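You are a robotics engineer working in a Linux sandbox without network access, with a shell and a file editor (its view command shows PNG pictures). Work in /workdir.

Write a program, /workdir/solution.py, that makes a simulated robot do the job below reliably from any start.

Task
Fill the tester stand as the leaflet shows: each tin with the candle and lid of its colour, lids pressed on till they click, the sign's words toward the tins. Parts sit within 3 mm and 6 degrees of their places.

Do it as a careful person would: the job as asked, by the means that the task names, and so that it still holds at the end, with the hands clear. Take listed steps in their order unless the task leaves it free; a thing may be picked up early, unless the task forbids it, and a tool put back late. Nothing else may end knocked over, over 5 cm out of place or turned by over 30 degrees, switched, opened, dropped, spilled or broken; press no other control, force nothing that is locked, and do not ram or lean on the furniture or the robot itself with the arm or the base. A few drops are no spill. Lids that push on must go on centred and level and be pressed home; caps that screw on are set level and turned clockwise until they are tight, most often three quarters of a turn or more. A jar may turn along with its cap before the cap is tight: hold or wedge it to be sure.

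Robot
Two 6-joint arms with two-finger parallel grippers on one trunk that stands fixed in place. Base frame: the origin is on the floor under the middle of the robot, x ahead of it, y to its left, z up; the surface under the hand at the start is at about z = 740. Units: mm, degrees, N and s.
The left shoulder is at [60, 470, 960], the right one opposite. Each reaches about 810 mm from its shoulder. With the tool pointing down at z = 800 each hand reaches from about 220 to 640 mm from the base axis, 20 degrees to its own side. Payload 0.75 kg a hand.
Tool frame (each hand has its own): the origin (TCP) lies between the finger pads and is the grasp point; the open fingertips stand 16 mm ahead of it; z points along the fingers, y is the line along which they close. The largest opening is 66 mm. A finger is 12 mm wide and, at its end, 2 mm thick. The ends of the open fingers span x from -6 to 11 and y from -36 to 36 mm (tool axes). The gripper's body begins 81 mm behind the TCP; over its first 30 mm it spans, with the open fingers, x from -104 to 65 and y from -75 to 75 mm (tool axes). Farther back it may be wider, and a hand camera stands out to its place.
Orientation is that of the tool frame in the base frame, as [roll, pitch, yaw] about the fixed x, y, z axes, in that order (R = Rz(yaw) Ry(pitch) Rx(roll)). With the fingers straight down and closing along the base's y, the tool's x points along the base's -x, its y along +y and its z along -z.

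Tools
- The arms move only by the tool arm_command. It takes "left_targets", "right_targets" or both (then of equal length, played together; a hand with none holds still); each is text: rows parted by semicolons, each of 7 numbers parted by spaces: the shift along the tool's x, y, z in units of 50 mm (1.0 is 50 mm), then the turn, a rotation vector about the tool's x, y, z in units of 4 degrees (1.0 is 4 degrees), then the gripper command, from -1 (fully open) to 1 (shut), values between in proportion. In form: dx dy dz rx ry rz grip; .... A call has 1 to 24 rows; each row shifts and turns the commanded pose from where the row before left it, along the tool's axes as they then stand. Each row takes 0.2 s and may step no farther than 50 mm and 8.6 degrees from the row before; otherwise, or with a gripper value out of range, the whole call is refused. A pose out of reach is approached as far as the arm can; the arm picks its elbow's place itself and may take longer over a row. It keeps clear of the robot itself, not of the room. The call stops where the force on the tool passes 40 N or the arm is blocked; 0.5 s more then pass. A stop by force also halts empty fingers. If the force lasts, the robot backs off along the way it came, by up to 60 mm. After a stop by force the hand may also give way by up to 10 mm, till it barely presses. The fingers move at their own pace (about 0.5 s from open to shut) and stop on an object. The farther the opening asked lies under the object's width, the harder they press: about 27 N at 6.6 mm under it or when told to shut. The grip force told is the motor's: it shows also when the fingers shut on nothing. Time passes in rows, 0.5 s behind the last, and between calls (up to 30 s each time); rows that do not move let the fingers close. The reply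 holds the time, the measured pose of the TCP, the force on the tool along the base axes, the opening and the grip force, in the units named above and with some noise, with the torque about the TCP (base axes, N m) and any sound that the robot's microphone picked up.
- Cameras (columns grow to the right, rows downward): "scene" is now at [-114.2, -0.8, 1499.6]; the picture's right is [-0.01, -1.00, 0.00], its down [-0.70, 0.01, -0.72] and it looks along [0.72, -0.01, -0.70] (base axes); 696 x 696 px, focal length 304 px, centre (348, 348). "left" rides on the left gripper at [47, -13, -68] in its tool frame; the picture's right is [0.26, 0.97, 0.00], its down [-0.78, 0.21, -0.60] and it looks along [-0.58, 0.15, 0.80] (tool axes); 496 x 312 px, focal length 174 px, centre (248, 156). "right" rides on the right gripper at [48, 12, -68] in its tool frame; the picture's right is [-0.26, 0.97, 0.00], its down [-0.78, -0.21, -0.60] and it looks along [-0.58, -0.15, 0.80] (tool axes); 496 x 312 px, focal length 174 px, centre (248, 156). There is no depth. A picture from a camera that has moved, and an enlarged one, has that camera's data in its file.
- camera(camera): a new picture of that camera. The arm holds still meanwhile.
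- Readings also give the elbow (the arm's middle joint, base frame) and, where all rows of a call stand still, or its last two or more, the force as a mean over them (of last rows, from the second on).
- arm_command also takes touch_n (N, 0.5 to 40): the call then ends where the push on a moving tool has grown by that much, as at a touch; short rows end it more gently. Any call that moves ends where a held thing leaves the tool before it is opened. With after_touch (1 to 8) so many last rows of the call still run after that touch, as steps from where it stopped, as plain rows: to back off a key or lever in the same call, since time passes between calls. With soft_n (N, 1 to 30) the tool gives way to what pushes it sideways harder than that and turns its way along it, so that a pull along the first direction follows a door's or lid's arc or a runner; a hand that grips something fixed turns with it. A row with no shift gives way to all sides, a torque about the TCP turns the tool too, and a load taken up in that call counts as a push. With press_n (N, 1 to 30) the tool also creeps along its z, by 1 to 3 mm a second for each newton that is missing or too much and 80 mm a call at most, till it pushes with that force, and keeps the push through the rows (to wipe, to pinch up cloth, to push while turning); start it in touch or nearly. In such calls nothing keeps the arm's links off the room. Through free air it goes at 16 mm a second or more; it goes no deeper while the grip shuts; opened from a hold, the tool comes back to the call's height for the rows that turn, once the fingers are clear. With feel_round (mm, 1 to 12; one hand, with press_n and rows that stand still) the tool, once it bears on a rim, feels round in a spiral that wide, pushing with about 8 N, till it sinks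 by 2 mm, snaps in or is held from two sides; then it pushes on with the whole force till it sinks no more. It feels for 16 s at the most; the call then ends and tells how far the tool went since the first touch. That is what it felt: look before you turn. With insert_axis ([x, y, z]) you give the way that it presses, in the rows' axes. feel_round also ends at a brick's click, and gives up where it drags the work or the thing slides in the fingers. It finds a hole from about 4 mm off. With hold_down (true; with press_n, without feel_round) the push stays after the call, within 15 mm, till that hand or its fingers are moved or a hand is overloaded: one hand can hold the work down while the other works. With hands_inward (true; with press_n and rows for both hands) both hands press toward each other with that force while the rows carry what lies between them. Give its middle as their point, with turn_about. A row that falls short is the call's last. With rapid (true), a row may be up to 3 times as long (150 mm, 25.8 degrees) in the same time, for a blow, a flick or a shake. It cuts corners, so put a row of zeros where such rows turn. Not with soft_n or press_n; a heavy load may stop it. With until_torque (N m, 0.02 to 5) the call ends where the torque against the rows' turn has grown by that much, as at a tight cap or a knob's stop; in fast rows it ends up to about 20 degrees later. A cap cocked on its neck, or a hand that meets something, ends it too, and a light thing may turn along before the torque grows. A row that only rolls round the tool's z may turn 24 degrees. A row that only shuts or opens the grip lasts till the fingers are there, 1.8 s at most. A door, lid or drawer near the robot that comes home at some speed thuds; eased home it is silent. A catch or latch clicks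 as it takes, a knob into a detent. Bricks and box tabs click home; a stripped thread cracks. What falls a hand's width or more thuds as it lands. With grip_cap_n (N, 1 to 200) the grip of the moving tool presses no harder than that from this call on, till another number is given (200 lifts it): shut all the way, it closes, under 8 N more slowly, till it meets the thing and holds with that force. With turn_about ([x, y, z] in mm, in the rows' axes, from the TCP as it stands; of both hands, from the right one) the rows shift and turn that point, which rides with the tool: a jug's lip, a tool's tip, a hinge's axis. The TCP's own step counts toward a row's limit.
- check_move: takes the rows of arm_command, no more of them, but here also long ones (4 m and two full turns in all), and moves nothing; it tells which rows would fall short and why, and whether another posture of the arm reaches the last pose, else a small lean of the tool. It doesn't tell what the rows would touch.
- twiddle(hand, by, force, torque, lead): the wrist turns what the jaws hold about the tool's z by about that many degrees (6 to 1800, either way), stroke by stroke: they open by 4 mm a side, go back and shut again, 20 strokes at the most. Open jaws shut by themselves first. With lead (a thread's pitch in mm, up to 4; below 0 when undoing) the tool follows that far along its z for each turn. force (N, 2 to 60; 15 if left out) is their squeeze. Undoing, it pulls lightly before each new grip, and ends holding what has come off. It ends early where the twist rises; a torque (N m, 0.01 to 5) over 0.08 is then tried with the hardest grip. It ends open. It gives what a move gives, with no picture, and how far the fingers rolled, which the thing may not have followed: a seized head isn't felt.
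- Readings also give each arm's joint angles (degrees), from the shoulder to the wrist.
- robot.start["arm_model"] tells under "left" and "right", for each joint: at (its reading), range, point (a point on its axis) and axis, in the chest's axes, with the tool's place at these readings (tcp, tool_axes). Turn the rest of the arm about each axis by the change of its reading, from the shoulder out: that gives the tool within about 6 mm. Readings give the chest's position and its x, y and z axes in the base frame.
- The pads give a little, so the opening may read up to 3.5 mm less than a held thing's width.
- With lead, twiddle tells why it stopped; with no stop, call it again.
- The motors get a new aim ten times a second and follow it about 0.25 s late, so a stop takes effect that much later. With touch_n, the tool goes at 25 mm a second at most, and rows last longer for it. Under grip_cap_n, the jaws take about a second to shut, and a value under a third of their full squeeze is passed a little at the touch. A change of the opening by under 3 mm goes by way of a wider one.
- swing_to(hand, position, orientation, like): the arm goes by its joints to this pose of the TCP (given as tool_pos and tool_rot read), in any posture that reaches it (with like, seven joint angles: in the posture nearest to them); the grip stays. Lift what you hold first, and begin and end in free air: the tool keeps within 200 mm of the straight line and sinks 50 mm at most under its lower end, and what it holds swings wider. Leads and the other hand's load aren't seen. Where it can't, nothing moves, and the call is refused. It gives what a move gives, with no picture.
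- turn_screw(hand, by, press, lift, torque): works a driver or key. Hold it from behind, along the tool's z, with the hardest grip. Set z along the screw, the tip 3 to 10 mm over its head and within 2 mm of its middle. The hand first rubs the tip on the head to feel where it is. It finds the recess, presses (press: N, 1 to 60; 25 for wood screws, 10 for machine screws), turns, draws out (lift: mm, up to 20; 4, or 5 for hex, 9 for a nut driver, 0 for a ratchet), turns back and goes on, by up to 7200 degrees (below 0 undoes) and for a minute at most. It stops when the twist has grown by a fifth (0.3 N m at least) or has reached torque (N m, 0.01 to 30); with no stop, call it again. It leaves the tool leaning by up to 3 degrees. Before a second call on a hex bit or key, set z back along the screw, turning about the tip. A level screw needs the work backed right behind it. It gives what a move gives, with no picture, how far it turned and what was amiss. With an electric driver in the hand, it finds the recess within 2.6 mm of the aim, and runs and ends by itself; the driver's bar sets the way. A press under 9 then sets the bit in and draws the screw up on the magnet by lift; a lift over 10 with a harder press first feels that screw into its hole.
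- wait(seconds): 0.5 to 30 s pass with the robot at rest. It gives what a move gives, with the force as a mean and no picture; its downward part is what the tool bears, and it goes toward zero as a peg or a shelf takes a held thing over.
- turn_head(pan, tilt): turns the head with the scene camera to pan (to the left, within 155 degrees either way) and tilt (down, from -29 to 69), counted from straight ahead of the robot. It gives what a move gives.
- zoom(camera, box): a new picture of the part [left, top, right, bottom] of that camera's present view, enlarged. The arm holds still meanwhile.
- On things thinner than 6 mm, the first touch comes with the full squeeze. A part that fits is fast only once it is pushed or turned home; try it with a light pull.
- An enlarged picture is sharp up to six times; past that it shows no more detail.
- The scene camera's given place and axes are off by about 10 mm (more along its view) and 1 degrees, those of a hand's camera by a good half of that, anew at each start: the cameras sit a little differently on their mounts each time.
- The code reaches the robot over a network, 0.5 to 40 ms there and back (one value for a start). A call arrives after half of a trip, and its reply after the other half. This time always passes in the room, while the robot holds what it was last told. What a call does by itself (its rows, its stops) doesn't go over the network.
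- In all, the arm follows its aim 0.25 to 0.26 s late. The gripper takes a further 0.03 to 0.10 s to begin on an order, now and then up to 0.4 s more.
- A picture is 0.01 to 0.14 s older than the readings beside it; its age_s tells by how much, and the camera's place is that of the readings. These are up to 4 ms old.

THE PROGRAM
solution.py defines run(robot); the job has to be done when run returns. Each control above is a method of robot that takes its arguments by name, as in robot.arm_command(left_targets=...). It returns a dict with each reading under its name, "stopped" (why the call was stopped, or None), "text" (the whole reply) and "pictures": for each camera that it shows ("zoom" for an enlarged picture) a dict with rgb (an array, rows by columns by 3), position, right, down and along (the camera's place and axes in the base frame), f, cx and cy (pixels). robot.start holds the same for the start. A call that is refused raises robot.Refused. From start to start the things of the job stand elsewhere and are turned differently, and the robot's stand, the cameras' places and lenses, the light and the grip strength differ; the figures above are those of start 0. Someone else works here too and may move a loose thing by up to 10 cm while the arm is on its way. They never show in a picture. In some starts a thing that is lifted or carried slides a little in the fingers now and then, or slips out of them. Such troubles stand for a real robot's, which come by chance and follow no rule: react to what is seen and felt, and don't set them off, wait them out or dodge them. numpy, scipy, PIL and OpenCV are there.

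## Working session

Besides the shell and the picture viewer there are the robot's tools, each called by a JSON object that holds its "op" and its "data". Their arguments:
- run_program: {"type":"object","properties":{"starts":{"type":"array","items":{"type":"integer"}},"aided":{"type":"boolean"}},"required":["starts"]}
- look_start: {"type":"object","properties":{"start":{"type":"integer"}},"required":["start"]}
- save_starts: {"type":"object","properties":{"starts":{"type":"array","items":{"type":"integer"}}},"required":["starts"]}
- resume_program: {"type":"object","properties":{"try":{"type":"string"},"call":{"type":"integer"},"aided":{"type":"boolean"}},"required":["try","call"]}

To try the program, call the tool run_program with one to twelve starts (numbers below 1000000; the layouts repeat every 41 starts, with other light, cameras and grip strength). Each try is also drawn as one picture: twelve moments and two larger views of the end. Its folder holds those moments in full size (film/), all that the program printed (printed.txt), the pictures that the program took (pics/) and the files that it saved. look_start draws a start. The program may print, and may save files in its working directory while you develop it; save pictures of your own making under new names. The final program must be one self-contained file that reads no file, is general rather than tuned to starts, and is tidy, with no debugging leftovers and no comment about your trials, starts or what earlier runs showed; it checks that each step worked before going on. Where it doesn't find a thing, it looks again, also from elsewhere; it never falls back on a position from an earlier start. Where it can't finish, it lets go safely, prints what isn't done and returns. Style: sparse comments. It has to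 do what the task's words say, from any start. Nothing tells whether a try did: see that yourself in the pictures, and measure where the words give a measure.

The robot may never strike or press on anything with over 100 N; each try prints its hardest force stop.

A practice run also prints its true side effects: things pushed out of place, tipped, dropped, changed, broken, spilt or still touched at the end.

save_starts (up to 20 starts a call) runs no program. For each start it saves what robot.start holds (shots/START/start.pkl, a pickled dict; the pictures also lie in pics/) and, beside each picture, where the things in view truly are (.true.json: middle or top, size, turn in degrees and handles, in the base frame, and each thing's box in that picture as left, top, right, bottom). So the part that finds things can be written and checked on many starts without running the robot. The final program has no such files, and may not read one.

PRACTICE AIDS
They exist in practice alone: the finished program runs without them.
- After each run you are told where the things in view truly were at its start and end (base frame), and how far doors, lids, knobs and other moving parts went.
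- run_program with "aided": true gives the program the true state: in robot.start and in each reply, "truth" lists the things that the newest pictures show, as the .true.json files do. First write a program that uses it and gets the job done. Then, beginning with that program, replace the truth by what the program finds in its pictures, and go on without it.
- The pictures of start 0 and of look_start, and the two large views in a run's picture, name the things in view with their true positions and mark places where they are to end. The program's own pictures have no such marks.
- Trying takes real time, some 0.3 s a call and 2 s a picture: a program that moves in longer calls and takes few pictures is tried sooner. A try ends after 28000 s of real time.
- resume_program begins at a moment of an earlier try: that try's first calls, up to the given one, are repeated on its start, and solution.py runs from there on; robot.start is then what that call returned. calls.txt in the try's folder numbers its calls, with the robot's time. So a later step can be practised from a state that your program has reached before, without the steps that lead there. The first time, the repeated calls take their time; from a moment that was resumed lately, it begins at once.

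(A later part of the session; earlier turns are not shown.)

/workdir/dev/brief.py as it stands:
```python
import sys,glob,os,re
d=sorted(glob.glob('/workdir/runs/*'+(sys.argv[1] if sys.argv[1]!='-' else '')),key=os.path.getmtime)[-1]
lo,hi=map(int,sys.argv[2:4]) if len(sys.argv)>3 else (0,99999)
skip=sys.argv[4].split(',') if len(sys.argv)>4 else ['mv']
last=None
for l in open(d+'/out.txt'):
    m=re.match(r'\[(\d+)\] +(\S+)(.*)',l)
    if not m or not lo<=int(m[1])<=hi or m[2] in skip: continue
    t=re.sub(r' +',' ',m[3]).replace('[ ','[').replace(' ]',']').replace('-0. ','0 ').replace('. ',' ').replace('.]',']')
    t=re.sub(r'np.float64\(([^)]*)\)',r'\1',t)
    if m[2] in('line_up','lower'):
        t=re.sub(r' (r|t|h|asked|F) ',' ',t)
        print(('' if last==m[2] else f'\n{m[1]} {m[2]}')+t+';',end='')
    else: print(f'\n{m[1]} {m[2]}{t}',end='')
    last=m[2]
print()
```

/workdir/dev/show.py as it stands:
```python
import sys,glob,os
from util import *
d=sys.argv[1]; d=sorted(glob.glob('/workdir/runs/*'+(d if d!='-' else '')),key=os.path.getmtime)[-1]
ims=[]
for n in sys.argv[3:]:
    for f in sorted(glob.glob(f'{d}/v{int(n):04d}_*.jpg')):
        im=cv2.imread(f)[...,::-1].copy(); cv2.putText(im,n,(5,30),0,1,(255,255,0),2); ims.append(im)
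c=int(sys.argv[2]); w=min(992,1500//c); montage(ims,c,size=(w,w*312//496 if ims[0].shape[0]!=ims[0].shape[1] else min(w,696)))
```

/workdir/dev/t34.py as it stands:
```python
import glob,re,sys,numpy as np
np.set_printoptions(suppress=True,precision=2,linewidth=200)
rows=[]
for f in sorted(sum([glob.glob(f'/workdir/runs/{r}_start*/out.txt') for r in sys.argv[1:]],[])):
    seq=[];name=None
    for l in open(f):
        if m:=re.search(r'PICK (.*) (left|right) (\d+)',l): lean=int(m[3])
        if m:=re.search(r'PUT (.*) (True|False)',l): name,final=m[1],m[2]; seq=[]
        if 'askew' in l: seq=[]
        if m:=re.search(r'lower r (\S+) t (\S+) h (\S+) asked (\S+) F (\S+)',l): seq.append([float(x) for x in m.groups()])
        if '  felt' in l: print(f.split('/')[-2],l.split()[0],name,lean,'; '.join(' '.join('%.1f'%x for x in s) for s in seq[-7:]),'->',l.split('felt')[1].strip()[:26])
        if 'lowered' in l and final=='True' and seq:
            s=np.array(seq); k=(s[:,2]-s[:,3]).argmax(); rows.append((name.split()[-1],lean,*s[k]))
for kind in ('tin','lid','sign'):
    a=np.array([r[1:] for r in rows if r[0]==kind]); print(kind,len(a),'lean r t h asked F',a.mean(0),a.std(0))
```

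{"op": "run_program", "data": {"starts": [52,61,25,102,143,70,66,67]}}

```text
start 52: the program ran to its end; ended at 368 s after 320 calls; force stops 0; side effects: none; picture: runs/037_start52/film.png
truly, at the start (base frame, mm): tester stand middle [417.0, -55.0, 760.0], turned -3.0 degrees; pink tester tin middle [602.0, 2.0, 767.0], turned -102.0 degrees; pink tester candle middle [469.0, 264.0, 760.0], turned 57.0 degrees; purple tester tin middle [343.0, 241.0, 758.0], turned 160.0 degrees; purple tester candle middle [531.0, 131.0, 764.0], turned 27.0 degrees; green tester tin middle [640.0, 257.0, 763.0], turned -148.0 degrees; green tester candle middle [344.0, 67.0, 755.0], turned -33.0 degrees; scent sign middle [465.0, -238.0, 786.0], turned -90.0 degrees; pink tester lid middle [504.0, -480.0, 746.0], turned -144.0 degrees; purple tester lid middle [630.0, -221.0, 755.0], turned 72.0 degrees; green tester lid middle [632.0, -127.0, 755.0], turned -2.0 degrees; grey kit board middle [515.0, -70.0, 752.0], turned -90.0 degrees
truly, at the end (base frame, mm): tester stand middle [418.0, -54.0, 760.0], turned -3.0 degrees; pink tester tin middle [350.0, -64.0, 776.0], turned -86.0 degrees; pink tester candle middle [351.0, -64.0, 777.0], turned -49.0 degrees; purple tester tin middle [418.0, -67.0, 778.0], turned 72.0 degrees; purple tester candle middle [418.0, -67.0, 778.0], turned 32.0 degrees; green tester tin middle [485.0, -71.0, 779.0], turned 134.0 degrees; green tester candle middle [484.0, -71.0, 779.0], turned -55.0 degrees; scent sign middle [420.0, -18.0, 793.0], turned -3.0 degrees; pink tester lid middle [350.0, -64.0, 791.0], turned -67.0 degrees; purple tester lid middle [418.0, -67.0, 792.0], turned 96.0 degrees;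 green tester lid middle [484.0, -71.0, 793.0], turned -15.0 degrees; brown shipping carton left bottom flap middle [390.0, -760.0, 749.0], turned to 0.0 degrees (shut 90.0, open 0.0); purple t-shirt middle [565.0, 602.0, 773.0], its own corners (two of the hem, then the upper outer ends) [[539.0, 558.0, 775.0], [530.0, 581.0, 741.0], [572.0, 642.0, 741.0], [589.0, 485.0, 751.0]], the middle of its top edge [628.0, 596.0, 742.0], 18% lying open; brown shipping carton front bottom flap middle [386.0, -795.0, 742.0], turned to 0.0 degrees (shut 90.0, open 0.0); brown shipping carton left wall middle [480.0, -760.0, 749.0], turned to 2.0 degrees (shut 90.0, open 0.0); brown shipping carton middle [480.0, -795.0, 742.0], turned -90.0 degrees
truly, parts that move: brown shipping carton left bottom flap turns from 90 (shut) to 0 (open) degrees: 0 at the start, 0 to 0 on the way, 0 at the end; brown shipping carton front bottom flap turns from 90 (shut) to 0 (open) degrees: 0 at the start, 0 to 0 on the way, 0 at the end; brown shipping carton left wall turns from 90 (shut) to 0 (open) degrees: 2 at the start, 2 to 2 on the way, 2 at the end; brown shipping carton left top flap turns from 90 (shut) to 0 (open) degrees: 0 at the start, 0 to 0 on the way, 0 at the end

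start 61: the program ran to its end; ended at 477 s after 376 calls; force stops 0; side effects: none; picture: runs/037_start61/film.png
truly, at the start (base frame, mm): tester stand middle [550.0, -8.0, 761.0], turned 21.0 degrees; pink tester tin middle [657.0, 158.0, 764.0], turned 179.0 degrees; pink tester candle middle [625.0, 287.0, 764.0], turned 33.0 degrees; purple tester tin middle [361.0, 218.0, 763.0], turned 131.0 degrees; purple tester candle middle [495.0, 456.0, 755.0], turned -120.0 degrees; green tester tin middle [525.0, 263.0, 767.0], turned 103.0 degrees; green tester candle middle [336.0, 59.0, 755.0], turned -175.0 degrees; scent sign middle [465.0, -138.0, 786.0], turned -90.0 degrees; pink tester lid middle [469.0, -211.0, 755.0], turned -178.0 degrees; purple tester lid middle [536.0, 132.0, 755.0], turned -140.0 degrees; green tester lid middle [516.0, -366.0, 746.0], turned -150.0 degrees; grey kit board middle [515.0, 30.0, 752.0], turned -90.0 degrees
truly, at the end (base frame, mm): tester stand middle [547.0, -10.0, 761.0], turned 22.0 degrees; pink tester tin middle [488.0, -48.0, 779.0], turned -169.0 degrees; purple tester tin middle [552.0, -23.0, 779.0], turned -123.0 degrees; green tester tin middle [614.0, 2.0, 779.0], turned -161.0 degrees; scent sign middle [533.0, 24.0, 794.0], turned 22.0 degrees; pink tester lid middle [488.0, -48.0, 793.0], turned -167.0 degrees; purple tester lid middle [552.0, -23.0, 793.0], turned -78.0 degrees; green tester lid middle [614.0, 2.0, 793.0], turned -14.0 degrees; brown shipping carton left bottom flap middle [390.0, -660.0, 749.0], turned to 0.0 degrees (shut 90.0, open 0.0); brown shipping carton front bottom flap middle [386.0, -695.0, 742.0], turned to 0.0 degrees (shut 90.0, open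 0.0); brown shipping carton left wall middle [480.0, -660.0, 749.0], turned to 2.0 degrees (shut 90.0, open 0.0); purple t-shirt middle [565.0, 702.0, 773.0], its own corners (two of the hem, then the upper outer ends) [[539.0, 658.0, 775.0], [530.0, 681.0, 741.0], [572.0, 742.0, 741.0], [590.0, 585.0, 751.0]], the middle of its top edge [628.0, 695.0, 742.0], 18% lying open; brown shipping carton back bottom flap middle [386.0, -865.0, 752.0], turned to 0.0 degrees (shut 90.0, open 0.0); brown shipping carton left top flap middle [570.0, -660.0, 749.0], turned to 0.0 degrees (shut 90.0, open 0.0); brown shipping carton front top flap middle [574.0, -695.0, 742.0], turned to 0.0 degrees (shut 90.0, open 0.0); brown shipping carton back wall middle [480.0, -865.0, 752.0], turned to 178.0 degrees (shut 90.0, open 0.0)
truly, parts that move: brown shipping carton left bottom flap turns from 90 (shut) to 0 (open) degrees: 0 at the start, 0 to 0 on the way, 0 at the end; brown shipping carton front bottom flap turns from 90 (shut) to 0 (open) degrees: 0 at the start, 0 to 0 on the way, 0 at the end; brown shipping carton left wall turns from 90 (shut) to 0 (open) degrees: 2 at the start, 2 to 2 on the way, 2 at the end; brown shipping carton back bottom flap turns from 90 (shut) to 0 (open) degrees: 0 at the start, 0 to 0 on the way, 0 at the end; brown shipping carton left top flap turns from 90 (shut) to 0 (open) degrees: 0 at the start, 0 to 0 on the way, 0 at the end; brown shipping carton front top flap turns from 90 (shut) to 0 (open) degrees: 0 at the start, 0 to 0 on the way, 0 at the end; brown shipping carton back wall turns from 90 (shut) to 0 (open) degrees: 178 at the start, 178 to 178 on the way, 178 at the end

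start 25: the program ran to its end; ended at 409 s after 358 calls; force stops 0; side effects: none; picture: runs/037_start25/film.png
truly, at the start (base frame, mm): tester stand middle [427.0, -117.0, 761.0], turned -90.0 degrees; pink tester tin middle [470.0, 55.0, 767.0], turned -176.0 degrees; pink tester candle middle [460.0, 178.0, 764.0], turned 75.0 degrees; purple tester tin middle [293.0, -55.0, 767.0], turned -8.0 degrees; purple tester candle middle [381.0, 42.0, 764.0], turned -14.0 degrees; green tester tin middle [557.0, 257.0, 758.0], turned -89.0 degrees; green tester candle middle [362.0, 214.0, 760.0], turned -108.0 degrees; scent sign middle [353.0, -285.0, 786.0], turned -90.0 degrees; pink tester lid middle [502.0, -287.0, 755.0], turned -158.0 degrees; purple tester lid middle [279.0, -246.0, 755.0], turned 95.0 degrees; green tester lid middle [337.0, -400.0, 755.0], turned 14.0 degrees; grey kit board middle [402.0, -117.0, 752.0], turned -90.0 degrees
truly, at the end (base frame, mm): tester stand middle [427.0, -116.0, 761.0], turned -89.0 degrees; pink tester tin middle [412.0, -48.0, 779.0], turned 174.0 degrees; pink tester candle middle [412.0, -48.0, 779.0], turned 18.0 degrees; purple tester tin middle [413.0, -116.0, 779.0], turned -24.0 degrees; purple tester candle middle [413.0, -116.0, 779.0], turned -27.0 degrees; green tester tin middle [415.0, -183.0, 779.0], turned -150.0 degrees; green tester candle middle [415.0, -184.0, 779.0], turned -174.0 degrees; scent sign middle [463.0, -115.0, 794.0], turned -89.0 degrees; pink tester lid middle [412.0, -48.0, 793.0], turned -130.0 degrees; purple tester lid middle [413.0, -116.0, 793.0], turned 118.0 degrees; green tester lid middle [415.0, -183.0, 793.0], turned 27.0 degrees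; purple t-shirt middle [465.0, 552.0, 773.0], its own corners (two of the hem, then the upper outer ends) [[439.0, 508.0, 775.0], [430.0, 531.0, 741.0], [472.0, 592.0, 741.0], [489.0, 435.0, 751.0]], the middle of its top edge [528.0, 546.0, 742.0], 18% lying open; brown shipping carton left bottom flap middle [290.0, -810.0, 749.0], turned to 0.0 degrees (shut 90.0, open 0.0); brown shipping carton left wall middle [380.0, -810.0, 749.0], turned to 2.0 degrees (shut 90.0, open 0.0); brown shipping carton front bottom flap middle [286.0, -845.0, 742.0], turned to 0.0 degrees (shut 90.0, open 0.0); brown shipping carton middle [380.0, -845.0, 742.0], turned -90.0 degrees
truly, parts that move: brown shipping carton left bottom flap turns from 90 (shut) to 0 (open) degrees: 0 at the start, 0 to 0 on the way, 0 at the end; brown shipping carton left wall turns from 90 (shut) to 0 (open) degrees: 2 at the start, 2 to 2 on the way, 2 at the end; brown shipping carton front bottom flap turns from 90 (shut) to 0 (open) degrees: 0 at the start, 0 to 0 on the way, 0 at the end; brown shipping carton left top flap turns from 90 (shut) to 0 (open) degrees: 0 at the start, 0 to 0 on the way, 0 at the end

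start 102: the program ran to its end; ended at 603 s after 462 calls; force stops 0; side effects: none; picture: runs/037_start102/film.png
truly, at the start (base frame, mm): tester stand middle [550.0, -8.0, 761.0], turned 21.0 degrees; pink tester tin middle [657.0, 158.0, 764.0], turned 179.0 degrees; pink tester candle middle [625.0, 287.0, 764.0], turned 33.0 degrees; purple tester tin middle [361.0, 218.0, 763.0], turned 131.0 degrees; purple tester candle middle [495.0, 456.0, 755.0], turned -120.0 degrees; green tester tin middle [525.0, 263.0, 767.0], turned 103.0 degrees; green tester candle middle [336.0, 59.0, 755.0], turned -175.0 degrees; scent sign middle [465.0, -138.0, 786.0], turned -90.0 degrees; pink tester lid middle [469.0, -211.0, 755.0], turned -178.0 degrees; purple tester lid middle [536.0, 132.0, 755.0], turned -140.0 degrees; green tester lid middle [516.0, -366.0, 746.0], turned -150.0 degrees; grey kit board middle [515.0, 30.0, 752.0], turned -90.0 degrees
truly, at the end (base frame, mm): tester stand middle [548.0, -10.0, 761.0], turned 22.0 degrees; pink tester tin middle [490.0, -49.0, 779.0], turned -168.0 degrees; purple tester tin middle [553.0, -22.0, 779.0], turned -133.0 degrees; green tester tin middle [616.0, 3.0, 779.0], turned -176.0 degrees; scent sign middle [533.0, 25.0, 794.0], turned 22.0 degrees; pink tester lid middle [490.0, -49.0, 793.0], turned -177.0 degrees; purple tester lid middle [553.0, -22.0, 793.0], turned -77.0 degrees; green tester lid middle [616.0, 3.0, 793.0], turned 142.0 degrees; brown shipping carton left bottom flap middle [390.0, -660.0, 749.0], turned to 0.0 degrees (shut 90.0, open 0.0); brown shipping carton front bottom flap middle [386.0, -695.0, 742.0], turned to 0.0 degrees (shut 90.0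, open 0.0); brown shipping carton left wall middle [480.0, -660.0, 749.0], turned to 2.0 degrees (shut 90.0, open 0.0); brown shipping carton middle [480.0, -695.0, 742.0], turned -90.0 degrees; brown shipping carton left top flap middle [570.0, -660.0, 749.0], turned to 0.0 degrees (shut 90.0, open 0.0); brown shipping carton back bottom flap middle [386.0, -865.0, 752.0], turned to 0.0 degrees (shut 90.0, open 0.0); purple t-shirt middle [565.0, 702.0, 773.0], its own corners (two of the hem, then the upper outer ends) [[539.0, 658.0, 775.0], [530.0, 681.0, 741.0], [572.0, 742.0, 741.0], [590.0, 585.0, 751.0]], the middle of its top edge [628.0, 695.0, 742.0], 18% lying open; brown shipping carton front top flap middle [574.0, -695.0, 742.0], turned to 0.0 degrees (shut 90.0, open 0.0)
truly, parts that move: brown shipping carton left bottom flap turns from 90 (shut) to 0 (open) degrees: 0 at the start, 0 to 0 on the way, 0 at the end; brown shipping carton front bottom flap turns from 90 (shut) to 0 (open) degrees: 0 at the start, 0 to 0 on the way, 0 at the end; brown shipping carton left wall turns from 90 (shut) to 0 (open) degrees: 2 at the start, 2 to 2 on the way, 2 at the end; brown shipping carton back bottom flap turns from 90 (shut) to 0 (open) degrees: 0 at the start, 0 to 0 on the way, 0 at the end; brown shipping carton left top flap turns from 90 (shut) to 0 (open) degrees: 0 at the start, 0 to 0 on the way, 0 at the end; brown shipping carton front top flap turns from 90 (shut) to 0 (open) degrees: 0 at the start, 0 to 0 on the way, 0 at the end
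Setback: the sign does not go in

start 143: the program ran to its end; ended at 451 s after 355 calls; force stops 0; side effects: none; picture: runs/037_start143/film.png
truly, at the start (base frame, mm): tester stand middle [550.0, -8.0, 761.0], turned 21.0 degrees; pink tester tin middle [657.0, 159.0, 764.0], turned 179.0 degrees; pink tester candle middle [625.0, 287.0, 764.0], turned 33.0 degrees; purple tester tin middle [361.0, 218.0, 763.0], turned 131.0 degrees; purple tester candle middle [495.0, 456.0, 755.0], turned -120.0 degrees; green tester tin middle [525.0, 263.0, 767.0], turned 103.0 degrees; green tester candle middle [336.0, 59.0, 755.0], turned -175.0 degrees; scent sign middle [465.0, -138.0, 786.0], turned -90.0 degrees; pink tester lid middle [469.0, -211.0, 755.0], turned -178.0 degrees; purple tester lid middle [536.0, 132.0, 755.0], turned -140.0 degrees; green tester lid middle [516.0, -366.0, 746.0], turned -150.0 degrees; grey kit board middle [515.0, 30.0, 752.0], turned -90.0 degrees
truly, at the end (base frame, mm): tester stand middle [550.0, -8.0, 761.0], turned 22.0 degrees; pink tester tin middle [493.0, -46.0, 779.0], turned -168.0 degrees; purple tester tin middle [556.0, -21.0, 779.0], turned -123.0 degrees; green tester tin middle [619.0, 5.0, 779.0], turned -170.0 degrees; scent sign middle [537.0, 26.0, 794.0], turned 22.0 degrees; pink tester lid middle [493.0, -46.0, 793.0], turned -177.0 degrees; purple tester lid middle [556.0, -21.0, 793.0], turned -76.0 degrees; green tester lid middle [619.0, 5.0, 793.0], turned 119.0 degrees; brown shipping carton left bottom flap middle [390.0, -660.0, 749.0], turned to 0.0 degrees (shut 90.0, open 0.0); brown shipping carton front bottom flap middle [386.0, -695.0, 742.0],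 turned to 0.0 degrees (shut 90.0, open 0.0); brown shipping carton left wall middle [480.0, -660.0, 749.0], turned to 2.0 degrees (shut 90.0, open 0.0); brown shipping carton middle [480.0, -695.0, 742.0], turned -90.0 degrees; purple t-shirt middle [565.0, 702.0, 773.0], its own corners (two of the hem, then the upper outer ends) [[539.0, 658.0, 775.0], [530.0, 681.0, 741.0], [572.0, 742.0, 741.0], [589.0, 585.0, 751.0]], the middle of its top edge [628.0, 696.0, 742.0], 18% lying open; brown shipping carton back bottom flap middle [387.0, -865.0, 752.0], turned to 0.0 degrees (shut 90.0, open 0.0); brown shipping carton left top flap middle [570.0, -660.0, 749.0], turned to 0.0 degrees (shut 90.0, open 0.0); brown shipping carton front top flap middle [574.0, -695.0, 742.0], turned to 0.0 degrees (shut 90.0, open 0.0)
truly, parts that move: brown shipping carton left bottom flap turns from 90 (shut) to 0 (open) degrees: 0 at the start, 0 to 0 on the way, 0 at the end; brown shipping carton front bottom flap turns from 90 (shut) to 0 (open) degrees: 0 at the start, 0 to 0 on the way, 0 at the end; brown shipping carton left wall turns from 90 (shut) to 0 (open) degrees: 2 at the start, 2 to 2 on the way, 2 at the end; brown shipping carton back bottom flap turns from 90 (shut) to 0 (open) degrees: 0 at the start, 0 to 0 on the way, 0 at the end; brown shipping carton left top flap turns from 90 (shut) to 0 (open) degrees: 0 at the start, 0 to 0 on the way, 0 at the end; brown shipping carton front top flap turns from 90 (shut) to 0 (open) degrees: 0 at the start, 0 to 0 on the way, 0 at the end

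start 70: the program ran to its end; ended at 473 s after 392 calls; force stops 0; side effects: none; picture: runs/037_start70/film.png
truly, at the start (base frame, mm): tester stand middle [481.0, 60.0, 761.0], turned -1.0 degrees; pink tester tin middle [316.0, 166.0, 763.0], turned -4.0 degrees; pink tester candle middle [383.0, 310.0, 760.0], turned 142.0 degrees; purple tester tin middle [467.0, 297.0, 766.0], turned 102.0 degrees; purple tester candle middle [485.0, 165.0, 764.0], turned 21.0 degrees; green tester tin middle [352.0, -64.0, 767.0], turned -20.0 degrees; green tester candle middle [320.0, 81.0, 761.0], turned -75.0 degrees; scent sign middle [415.0, -188.0, 786.0], turned -90.0 degrees; pink tester lid middle [420.0, -388.0, 746.0], turned 132.0 degrees; purple tester lid middle [328.0, -188.0, 753.0], turned -86.0 degrees; green tester lid middle [412.0, -278.0, 755.0], turned -145.0 degrees; grey kit board middle [465.0, -20.0, 752.0], turned -90.0 degrees; tester stand leaflet middle [729.0, -16.0, 873.0], turned -85.0 degrees
truly, at the end (base frame, mm): tester stand middle [482.0, 59.0, 761.0], turned -1.0 degrees; pink tester tin middle [414.0, 46.0, 779.0], turned 8.0 degrees; purple tester tin middle [482.0, 46.0, 779.0], turned -4.0 degrees; green tester tin middle [550.0, 44.0, 779.0], turned 0.0 degrees; scent sign middle [483.0, 95.0, 794.0], turned 0.0 degrees; pink tester lid middle [414.0, 46.0, 793.0], turned 103.0 degrees; purple tester lid middle [482.0, 46.0, 793.0], turned -8.0 degrees; green tester lid middle [550.0, 44.0, 793.0], turned -175.0 degrees; brown shipping carton left bottom flap middle [340.0, -710.0, 749.0], turned to 0.0 degrees (shut 90.0, open 0.0); brown shipping carton front bottom flap middle [336.0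, -745.0, 742.0], turned to 0.0 degrees (shut 90.0, open 0.0); brown shipping carton left wall middle [430.0, -710.0, 749.0], turned to 2.0 degrees (shut 90.0, open 0.0); purple t-shirt middle [515.0, 652.0, 773.0], its own corners (two of the hem, then the upper outer ends) [[489.0, 608.0, 775.0], [480.0, 631.0, 741.0], [522.0, 692.0, 741.0], [539.0, 535.0, 751.0]], the middle of its top edge [578.0, 646.0, 742.0], 18% lying open; brown shipping carton middle [430.0, -745.0, 742.0], turned -90.0 degrees; brown shipping carton left top flap middle [520.0, -710.0, 749.0], turned to 0.0 degrees (shut 90.0, open 0.0); brown shipping carton front top flap middle [524.0, -745.0, 742.0], turned to 0.0 degrees (shut 90.0, open 0.0); brown shipping carton back bottom flap middle [337.0, -915.0, 752.0], turned to 0.0 degrees (shut 90.0, open 0.0)
truly, parts that move: brown shipping carton left bottom flap turns from 90 (shut) to 0 (open) degrees: 0 at the start, 0 to 0 on the way, 0 at the end; brown shipping carton front bottom flap turns from 90 (shut) to 0 (open) degrees: 0 at the start, 0 to 0 on the way, 0 at the end; brown shipping carton left wall turns from 90 (shut) to 0 (open) degrees: 2 at the start, 2 to 2 on the way, 2 at the end; brown shipping carton left top flap turns from 90 (shut) to 0 (open) degrees: 0 at the start, 0 to 0 on the way, 0 at the end; brown shipping carton front top flap turns from 90 (shut) to 0 (open) degrees: 0 at the start, 0 to 0 on the way, 0 at the end; brown shipping carton back bottom flap turns from 90 (shut) to 0 (open) degrees: 0 at the start, 0 to 0 on the way, 0 at the end
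Setback: the stand is no longer where it was
Setback: the stand is no longer where it was
Setback: the stand is no longer where it was
Setback: the stand is no longer where it was
Setback: the stand is no longer where it was

start 66: the program ran to its end; ended at 416 s after 357 calls; force stops 0; side effects: none; picture: runs/037_start66/film.png
truly, at the start (base frame, mm): tester stand middle [427.0, -117.0, 761.0], turned -90.0 degrees; pink tester tin middle [470.0, 55.0, 767.0], turned -176.0 degrees; pink tester candle middle [460.0, 178.0, 764.0], turned 75.0 degrees; purple tester tin middle [293.0, -55.0, 767.0], turned -8.0 degrees; purple tester candle middle [381.0, 42.0, 764.0], turned -14.0 degrees; green tester tin middle [557.0, 257.0, 758.0], turned -89.0 degrees; green tester candle middle [362.0, 214.0, 760.0], turned -108.0 degrees; scent sign middle [353.0, -286.0, 786.0], turned -90.0 degrees; pink tester lid middle [502.0, -288.0, 755.0], turned -158.0 degrees; purple tester lid middle [278.0, -246.0, 755.0], turned 95.0 degrees; green tester lid middle [337.0, -400.0, 755.0], turned 14.0 degrees; grey kit board middle [402.0, -117.0, 752.0], turned -90.0 degrees; tester stand leaflet middle [720.0, -172.0, 873.0], turned -83.0 degrees
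truly, at the end (base frame, mm): tester stand middle [427.0, -116.0, 761.0], turned -90.0 degrees; pink tester tin middle [413.0, -48.0, 779.0], turned 174.0 degrees; pink tester candle middle [414.0, -47.0, 779.0], turned 91.0 degrees; purple tester tin middle [413.0, -116.0, 779.0], turned -23.0 degrees; purple tester candle middle [413.0, -116.0, 779.0], turned -26.0 degrees; green tester tin middle [414.0, -184.0, 779.0], turned -147.0 degrees; green tester candle middle [415.0, -184.0, 779.0], turned -175.0 degrees; scent sign middle [463.0, -116.0, 794.0], turned -90.0 degrees; pink tester lid middle [413.0, -48.0, 793.0], turned -130.0 degrees; purple tester lid middle [413.0, -116.0, 793.0], turned 120.0 degrees; green tester lid middle [414.0, -184.0, 793.0], turned 27.0 degrees; purple t-shirt middle [465.0, 552.0, 773.0], its own corners (two of the hem, then the upper outer ends) [[439.0, 508.0, 775.0], [430.0, 531.0, 741.0], [472.0, 592.0, 741.0], [490.0, 435.0, 751.0]], the middle of its top edge [528.0, 545.0, 742.0], 18% lying open; brown shipping carton left bottom flap middle [290.0, -810.0, 749.0], turned to 0.0 degrees (shut 90.0, open 0.0); brown shipping carton left wall middle [380.0, -810.0, 749.0], turned to 2.0 degrees (shut 90.0, open 0.0); brown shipping carton front bottom flap middle [286.0, -845.0, 742.0], turned to 0.0 degrees (shut 90.0, open 0.0); brown shipping carton middle [380.0, -845.0, 742.0], turned -90.0 degrees
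truly, parts that move: brown shipping carton left bottom flap turns from 90 (shut) to 0 (open) degrees: 0 at the start, 0 to 0 on the way, 0 at the end; brown shipping carton left wall turns from 90 (shut) to 0 (open) degrees: 2 at the start, 2 to 2 on the way, 2 at the end; brown shipping carton front bottom flap turns from 90 (shut) to 0 (open) degrees: 0 at the start, 0 to 0 on the way, 0 at the end; brown shipping carton left top flap turns from 90 (shut) to 0 (open) degrees: 0 at the start, 0 to 0 on the way, 0 at the end
Setback: the green tin is no longer where it was

start 67: the program ran to its end; ended at 466 s after 392 calls; force stops 0; side effects: none; picture: runs/037_start67/film.png
truly, at the start (base frame, mm): tester stand middle [526.0, 24.0, 761.0], turned 89.0 degrees; pink tester tin middle [410.0, 340.0, 758.0], turned -148.0 degrees; pink tester candle middle [528.0, 196.0, 764.0], turned 152.0 degrees; purple tester tin middle [321.0, 42.0, 764.0], turned 3.0 degrees; purple tester candle middle [394.0, 134.0, 764.0], turned -62.0 degrees; green tester tin middle [297.0, 326.0, 758.0], turned 30.0 degrees; green tester candle middle [292.0, 181.0, 755.0], turned 93.0 degrees; scent sign middle [415.0, -188.0, 786.0], turned -90.0 degrees; pink tester lid middle [555.0, -181.0, 755.0], turned 3.0 degrees; purple tester lid middle [319.0, -45.0, 752.0], turned 160.0 degrees; green tester lid middle [577.0, -349.0, 751.0], turned 85.0 degrees; grey kit board middle [465.0, -20.0, 752.0], turned -90.0 degrees
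truly, at the end (base frame, mm): tester stand middle [525.0, 26.0, 761.0], turned 89.0 degrees; pink tester tin middle [538.0, -42.0, 779.0], turned 90.0 degrees; purple tester tin middle [539.0, 26.0, 779.0], turned 44.0 degrees; green tester tin middle [541.0, 93.0, 779.0], turned -76.0 degrees; scent sign middle [489.0, 26.0, 794.0], turned 89.0 degrees; pink tester lid middle [538.0, -42.0, 793.0], turned 27.0 degrees; purple tester lid middle [539.0, 26.0, 793.0], turned -131.0 degrees; green tester lid middle [541.0, 93.0, 793.0], turned -165.0 degrees; brown shipping carton left bottom flap middle [340.0, -710.0, 749.0], turned to 0.0 degrees (shut 90.0, open 0.0); brown shipping carton front bottom flap middle [336.0, -745.0, 742.0], turned to 0.0 degrees (shut 90.0, open 0.0); brown shipping carton left wall middle [430.0, -710.0, 749.0], turned to 2.0 degrees (shut 90.0, open 0.0); purple t-shirt middle [515.0, 652.0, 773.0], its own corners (two of the hem, then the upper outer ends) [[489.0, 608.0, 775.0], [480.0, 631.0, 741.0], [522.0, 692.0, 741.0], [540.0, 535.0, 751.0]], the middle of its top edge [578.0, 645.0, 742.0], 18% lying open; brown shipping carton middle [430.0, -745.0, 742.0], turned -90.0 degrees; brown shipping carton left top flap middle [520.0, -710.0, 749.0], turned to 0.0 degrees (shut 90.0, open 0.0); brown shipping carton front top flap middle [524.0, -745.0, 742.0], turned to 0.0 degrees (shut 90.0, open 0.0); brown shipping carton back bottom flap middle [336.0, -915.0, 752.0], turned to 0.0 degrees (shut 90.0, open 0.0)
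truly, parts that move: brown shipping carton left bottom flap turns from 90 (shut) to 0 (open) degrees: 0 at the start, 0 to 0 on the way, 0 at the end; brown shipping carton front bottom flap turns from 90 (shut) to 0 (open) degrees: 0 at the start, 0 to 0 on the way, 0 at the end; brown shipping carton left wall turns from 90 (shut) to 0 (open) degrees: 2 at the start, 2 to 2 on the way, 2 at the end; brown shipping carton left top flap turns from 90 (shut) to 0 (open) degrees: 0 at the start, 0 to 0 on the way, 0 at the end; brown shipping carton front top flap turns from 90 (shut) to 0 (open) degrees: 0 at the start, 0 to 0 on the way, 0 at the end; brown shipping carton back bottom flap turns from 90 (shut) to 0 (open) degrees: 0 at the start, 0 to 0 on the way, 0 at the end
```

```bash
cd /workdir/dev; python3 st.py 037 | cut -c1-700; python3 t34.py 037; grep -h mount ../runs/037*/out.txt | awk '{print $NF}' | tr '\n' ' '; grep -c RELOOK ../runs/037*/out.txt
```

```text
037_start25 357 calls; like [0.6, 0.61, 0.62] | 91 look ['4', '0.33']; 91 relay green tin; 205 relay green candle
037_start52 319 calls; like [0.42, 0.63, 0.63] | 15 look ['15', '0.12']; 28 look ['11', '0.52']; 224 felt 1.5 -0.1 h-0.8; 268 look ['0', '0.0']
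037_start61 375 calls; like [0.63, 0.65, 0.65] | 37 felt 0.8 -1.6 h-0.1; 58 held[3.5 0.1 5.9 -0.5 -1.2 0.2]0.86; 228 look ['0', '0.0']; 316 relay sign; 346 held[-0.1 0.3 3.1 -0.5 -2.6 0.1]0.92
037_start66 356 calls; like [0.62, 0.62, 0.63] | 90 relay green tin; 107 inspect green tin 0.16; 107 SETBACK the green tin is no longer where it was; 111 found green tin 0.68 [333. -51. 767.] 0; 206 relay green candle; 337 held[-0.3 0 4.4 -0.7 1.2 0.2]0.81; 354 CHECK sign True [ 1.1 -2.3 0.7]
037_start67 391 calls; like [0.0, 0.0, 0.0] | 5 SCOUT purple tin; 13 inspect purple tin 0.01; 13 CHECK purple tin False [0. 0. 0.]; 15 look ['0', '0.0']; 15 TUMBLED purple tin 0.28 [558. 545. 764.] 50; 17 TUMBLED purple tin 0.5 [315. 37. 764.] 15; 42 inspect purple tin 0.54; 42 CHECK purple tin True [ 3. 7.3 15.8]; 170 relay pink candle; 313 relay green lid; 388 CHECK sign True [ 1.4 -1.9 0.6]
037_start70 391 calls; like [0.42, 0.43, 0.43] | 26 look ['61', '0.4']; 26 SETBACK the stand is no longer where it was; 31 look ['58', '0.4']; 31 SETBACK the stand is no longer where it was; 36 look ['61', '0.41']; 36 SETBACK the stand is no longer where it was; 41 look ['54', '0.36']; 41 SETBACK the stand is no longer where it was; 46 look ['56', '0.38']; 46 SETBACK the stand is no longer where it was; 48 relay green tin; 63 look ['55', '0.17']; 197 look ['149', '0.54']; 347 relay green lid
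037_start102 461 calls; like [0.0, 0.28, 0.65] | 46 gone purple tin 0.27992633517495397; 46 found purple tin 0.86 [336. 252. 758.] 0; 297 relay sign; 341 felt 2.6 -2.1 h12.2; 351 felt 1.0 -0.1 h10.5; 354 held[2.9 -0.2 -2.8 0.6 1.5 -0.2]0.78; 369 felt 1.9 -4.3 h8.3; 372 held[2.8 -0 -2.3 0.1 1.8 -0.2]0.79; 382 SETBACK the sign does not go in; 387 held[3.6 0.6 2.1 -0.4 1.9 0.9]0.88; 389 held[3.2 0.2 0.5 -0.2 3.2 0.5]0.9; 422 inspect sign 0.43; 422 CHECK sign True [ 7. -2.5 16. ]; 423 gone sign 0.0; 423 SCOUT sign; 429 CHECK sign True [ 3.3 5. 11. ]; 458 CHECK sign True [ 1.4 -1.4 2.9]
037_start143 354 calls; like [0.66, 0.68, 0.7] | 303 relay sign; 347 felt 2.2 -1.0 h-0.5
037_start102 [341] sign 40 0.9 -0.6 15.0 12.2 2.9; 2.4 -1.3 14.5 8.7 6.4 -> [ 2.63 -2.14  0.  ] 12.184
037_start102 [351] sign 40 0.3 -0.5 12.6 9.0 3.8 -> [ 1.04 -0.11  0.  ] 10.467
037_start102 [369] sign 40 -0.7 -0.2 11.8 12.2 3.3; 0.9 -1.2 11.4 8.3 0.9; 1.9 -1.6 10.7 4.8 3.7; 1.9 -1.9 10.5 7.1 1.3; 2.5 -1.9 10.6 3.6 0.7; 4.4 -2.8 10.3 0.1 3.4; 3.8 -3.7 10.2 -3.4 3.9 -> [ 1.95 -4.26 -0.  ] 8.2999
037_start143 [347] sign 40 0.4 -0.3 12.6 10.7 1.0; 1.3 -0.3 11.8 7.2 2.5 -> [ 2.24 -1.02  0.  ] -0.548
037_start52 [224] green lid 30 0.9 -0.1 9.6 8.2 0.8; 1.0 -0.6 7.9 4.7 4.3 -> [ 1.46 -0.11  0.01] -0.826
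037_start61 [37] green tin 50 2.0 -1.9 12.6 8.4 3.0 -> [ 0.85 -1.57 -0.  ] -0.133
tin 25 lean r t h asked F [30.32  1.73  0.    0.52 -4.45  5.88] [15.94  0.72  0.55  3.48  4.59  2.88]
lid 24 lean r t h asked F [22.04  0.98  0.13  0.33 -2.62  4.37] [15.45  0.64  0.33  1.72  2.46  2.86]
sign 12 lean r t h asked F [32.5   2.   -0.71  4.54 -1.93  5.06] [13.46  1.04  1.22  6.15  7.14  2.93]
1.0 1.0 0.97 1.0 0.98 0.99 1.0 1.0 0.96 1.0 1.0 1.0 1.0 1.0 0.98 1.0 1.0 1.0 1.0 1.0 0.89 0.99 1.0 1.0 1.0 1.0 1.0 1.0 0.96 1.0 1.0 1.0 ../runs/037_start102/out.txt:0
../runs/037_start143/out.txt:0
../runs/037_start25/out.txt:0
../runs/037_start52/out.txt:0
../runs/037_start61/out.txt:0
../runs/037_start66/out.txt:0
../runs/037_start67/out.txt:0
../runs/037_start70/out.txt:1
```

```bash
cd /workdir/dev; python3 brief.py 037_start70 5 66 mv,line_up,like,survey,lower | cut -c1-150; python3 show.py 037_start70 2 26 63
```

```text
11 mount [1.88 -4.52 -3.01 -0.59 0.22 -0.57] 0.96
11 mount [1.55 -4.94 -2.44 -0.76 0.34 -0.78] 1.0
11 look l [-8.4 3.4 2.3 -1 -0.6 1.3] 436 0.94
11 look l [-0.2 -2 -0.4 0.1 0.1 -0.7] 431 0.95
11 look l [1.1 -1.9 -0.8 -0.1 0.3 0.2] 513 0.92
12 PICK green tin left 24
14 look l [3.4 -0.6 3.4 0.1 0.1 0] 359 0.91 green tin [-0.4 -0.3 0 0 0 -0] 116 0.87
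14 inspect green tin [0 0 0 0 0 0] [0.85, 0.77] z 749.0 tilt 0.0
16 look l [-0.4 0.1 -0.2 -0.1 0.1 0] 324 0.91 green tin [-0.1 0.4 0 0 0 0] 121 0.83
16 inspect green tin [0 0 0 0 0 0] [0.84, 0.76] z 749.0 tilt 0.0
21 look l [-0.6 0.5 -0.5 0 -0.1 -0.1] 281 0.86 green tin [0 0.4 0 0 0 0] 140 0.9
21 inspect green tin [0 0 0 0 0 0] [0.85, 0.77] z 749.0 tilt 0.0
22 gripped 50.7 [-0.6 0 -0.89]
24 held [-0.3 0.6 -0.1 0 0.1 0.1] [0.64, 0.92, 0.87]
24 look l [0.6 0.2 -0.1 -0.1 0.1 -0.1] 151 0.78
24 PUT green tin True
26 held [-0.1 0 0.1 0 0 0] [0.83, 0.86, 0.81]
26 look l [-0.7 -0.3 -1.1 0 0.2 0] 61 0.4 stand [0.4 1.2 0 0 0 -0.6] 43 0.3
26 SETBACK the stand is no longer where it was
29 PUT green tin True
31 held [0 -0.2 -0.1 0 0 -0.2] [0.83, 0.88, 0.85]
31 look l [0.4 0.3 0.2 0 -0.1 -0] 58 0.4 stand [0.5 -1.2 0 0 0 0.1] 41 0.31
31 SETBACK the stand is no longer where it was
34 PUT green tin True
36 held [0.1 0 -0.1 0 0 -0.1] [0.83, 0.9, 0.82]
36 look l [-0.1 0.2 -0.2 0.1 0 -0] 61 0.41 stand [0.6 -1 0 0 0 0] 44 0.33
36 SETBACK the stand is no longer where it was
39 PUT green tin True
41 held [0 0 -0.1 0 0 0.1] [0.85, 0.89, 0.85]
41 look l [0.1 0.1 0 0 0 0] 54 0.36 stand [0.3 -0.4 0 0 0 -0.1] 37 0.29
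41 SETBACK the stand is no longer where it was
44 PUT green tin True
46 held [0.1 0 0 0 0.1 0] [0.84, 0.88, 0.86]
46 look l [-0.4 0.3 -0.1 0 0.1 0.1] 56 0.38 stand [0.3 -1 0 0 0 -0.5] 39 0.3
46 SETBACK the stand is no longer where it was
48 PUT green tin False
50 held [0.2 0.1 -0.1 0 0.1 0.2] [0.87, 0.93, 0.89]
50 look l [0.5 -0.3 1.6 -0.2 -0.2 -0] 204 0.85
52 held [0 0.1 0.1 0 0 0.2] [0.86, 0.9, 0.87]
52 look l [-0.9 0.4 -1.3 0.3 0.1 -0] 199 0.94
52 askew [0.55 0.05 0.05]
60 PICK purple tin left 17
63 look l [-2 2.5 -1.7 0.2 0.3 -0.2] 55 0.17 purple tin [-3 -1.4 -0.1 -0.2 -1 -0] 18 0.15
63 RELOOK l [-1.1 7.1 -3.4 0.1 0.1 -0.4] 292 0.89 purple tin [-0.8 -0.5 -1 0.4 -0.3 0] 103 0.81
63 inspect purple tin [0 0 -0.4 -0.1 0 0] [0.8, 0.72] z 746.2 tilt 23.3
65 look l [0.3 -0.2 -1.1 0.1 -0.1 0.1] 297 0.9 purple tin [0.1 0.6 0.1 0.5 0.3 -0] 111 0.82
65 inspect purple tin [0 0 0 0 0 0] [0.81, 0.73] z 746.4 tilt 22.8
```

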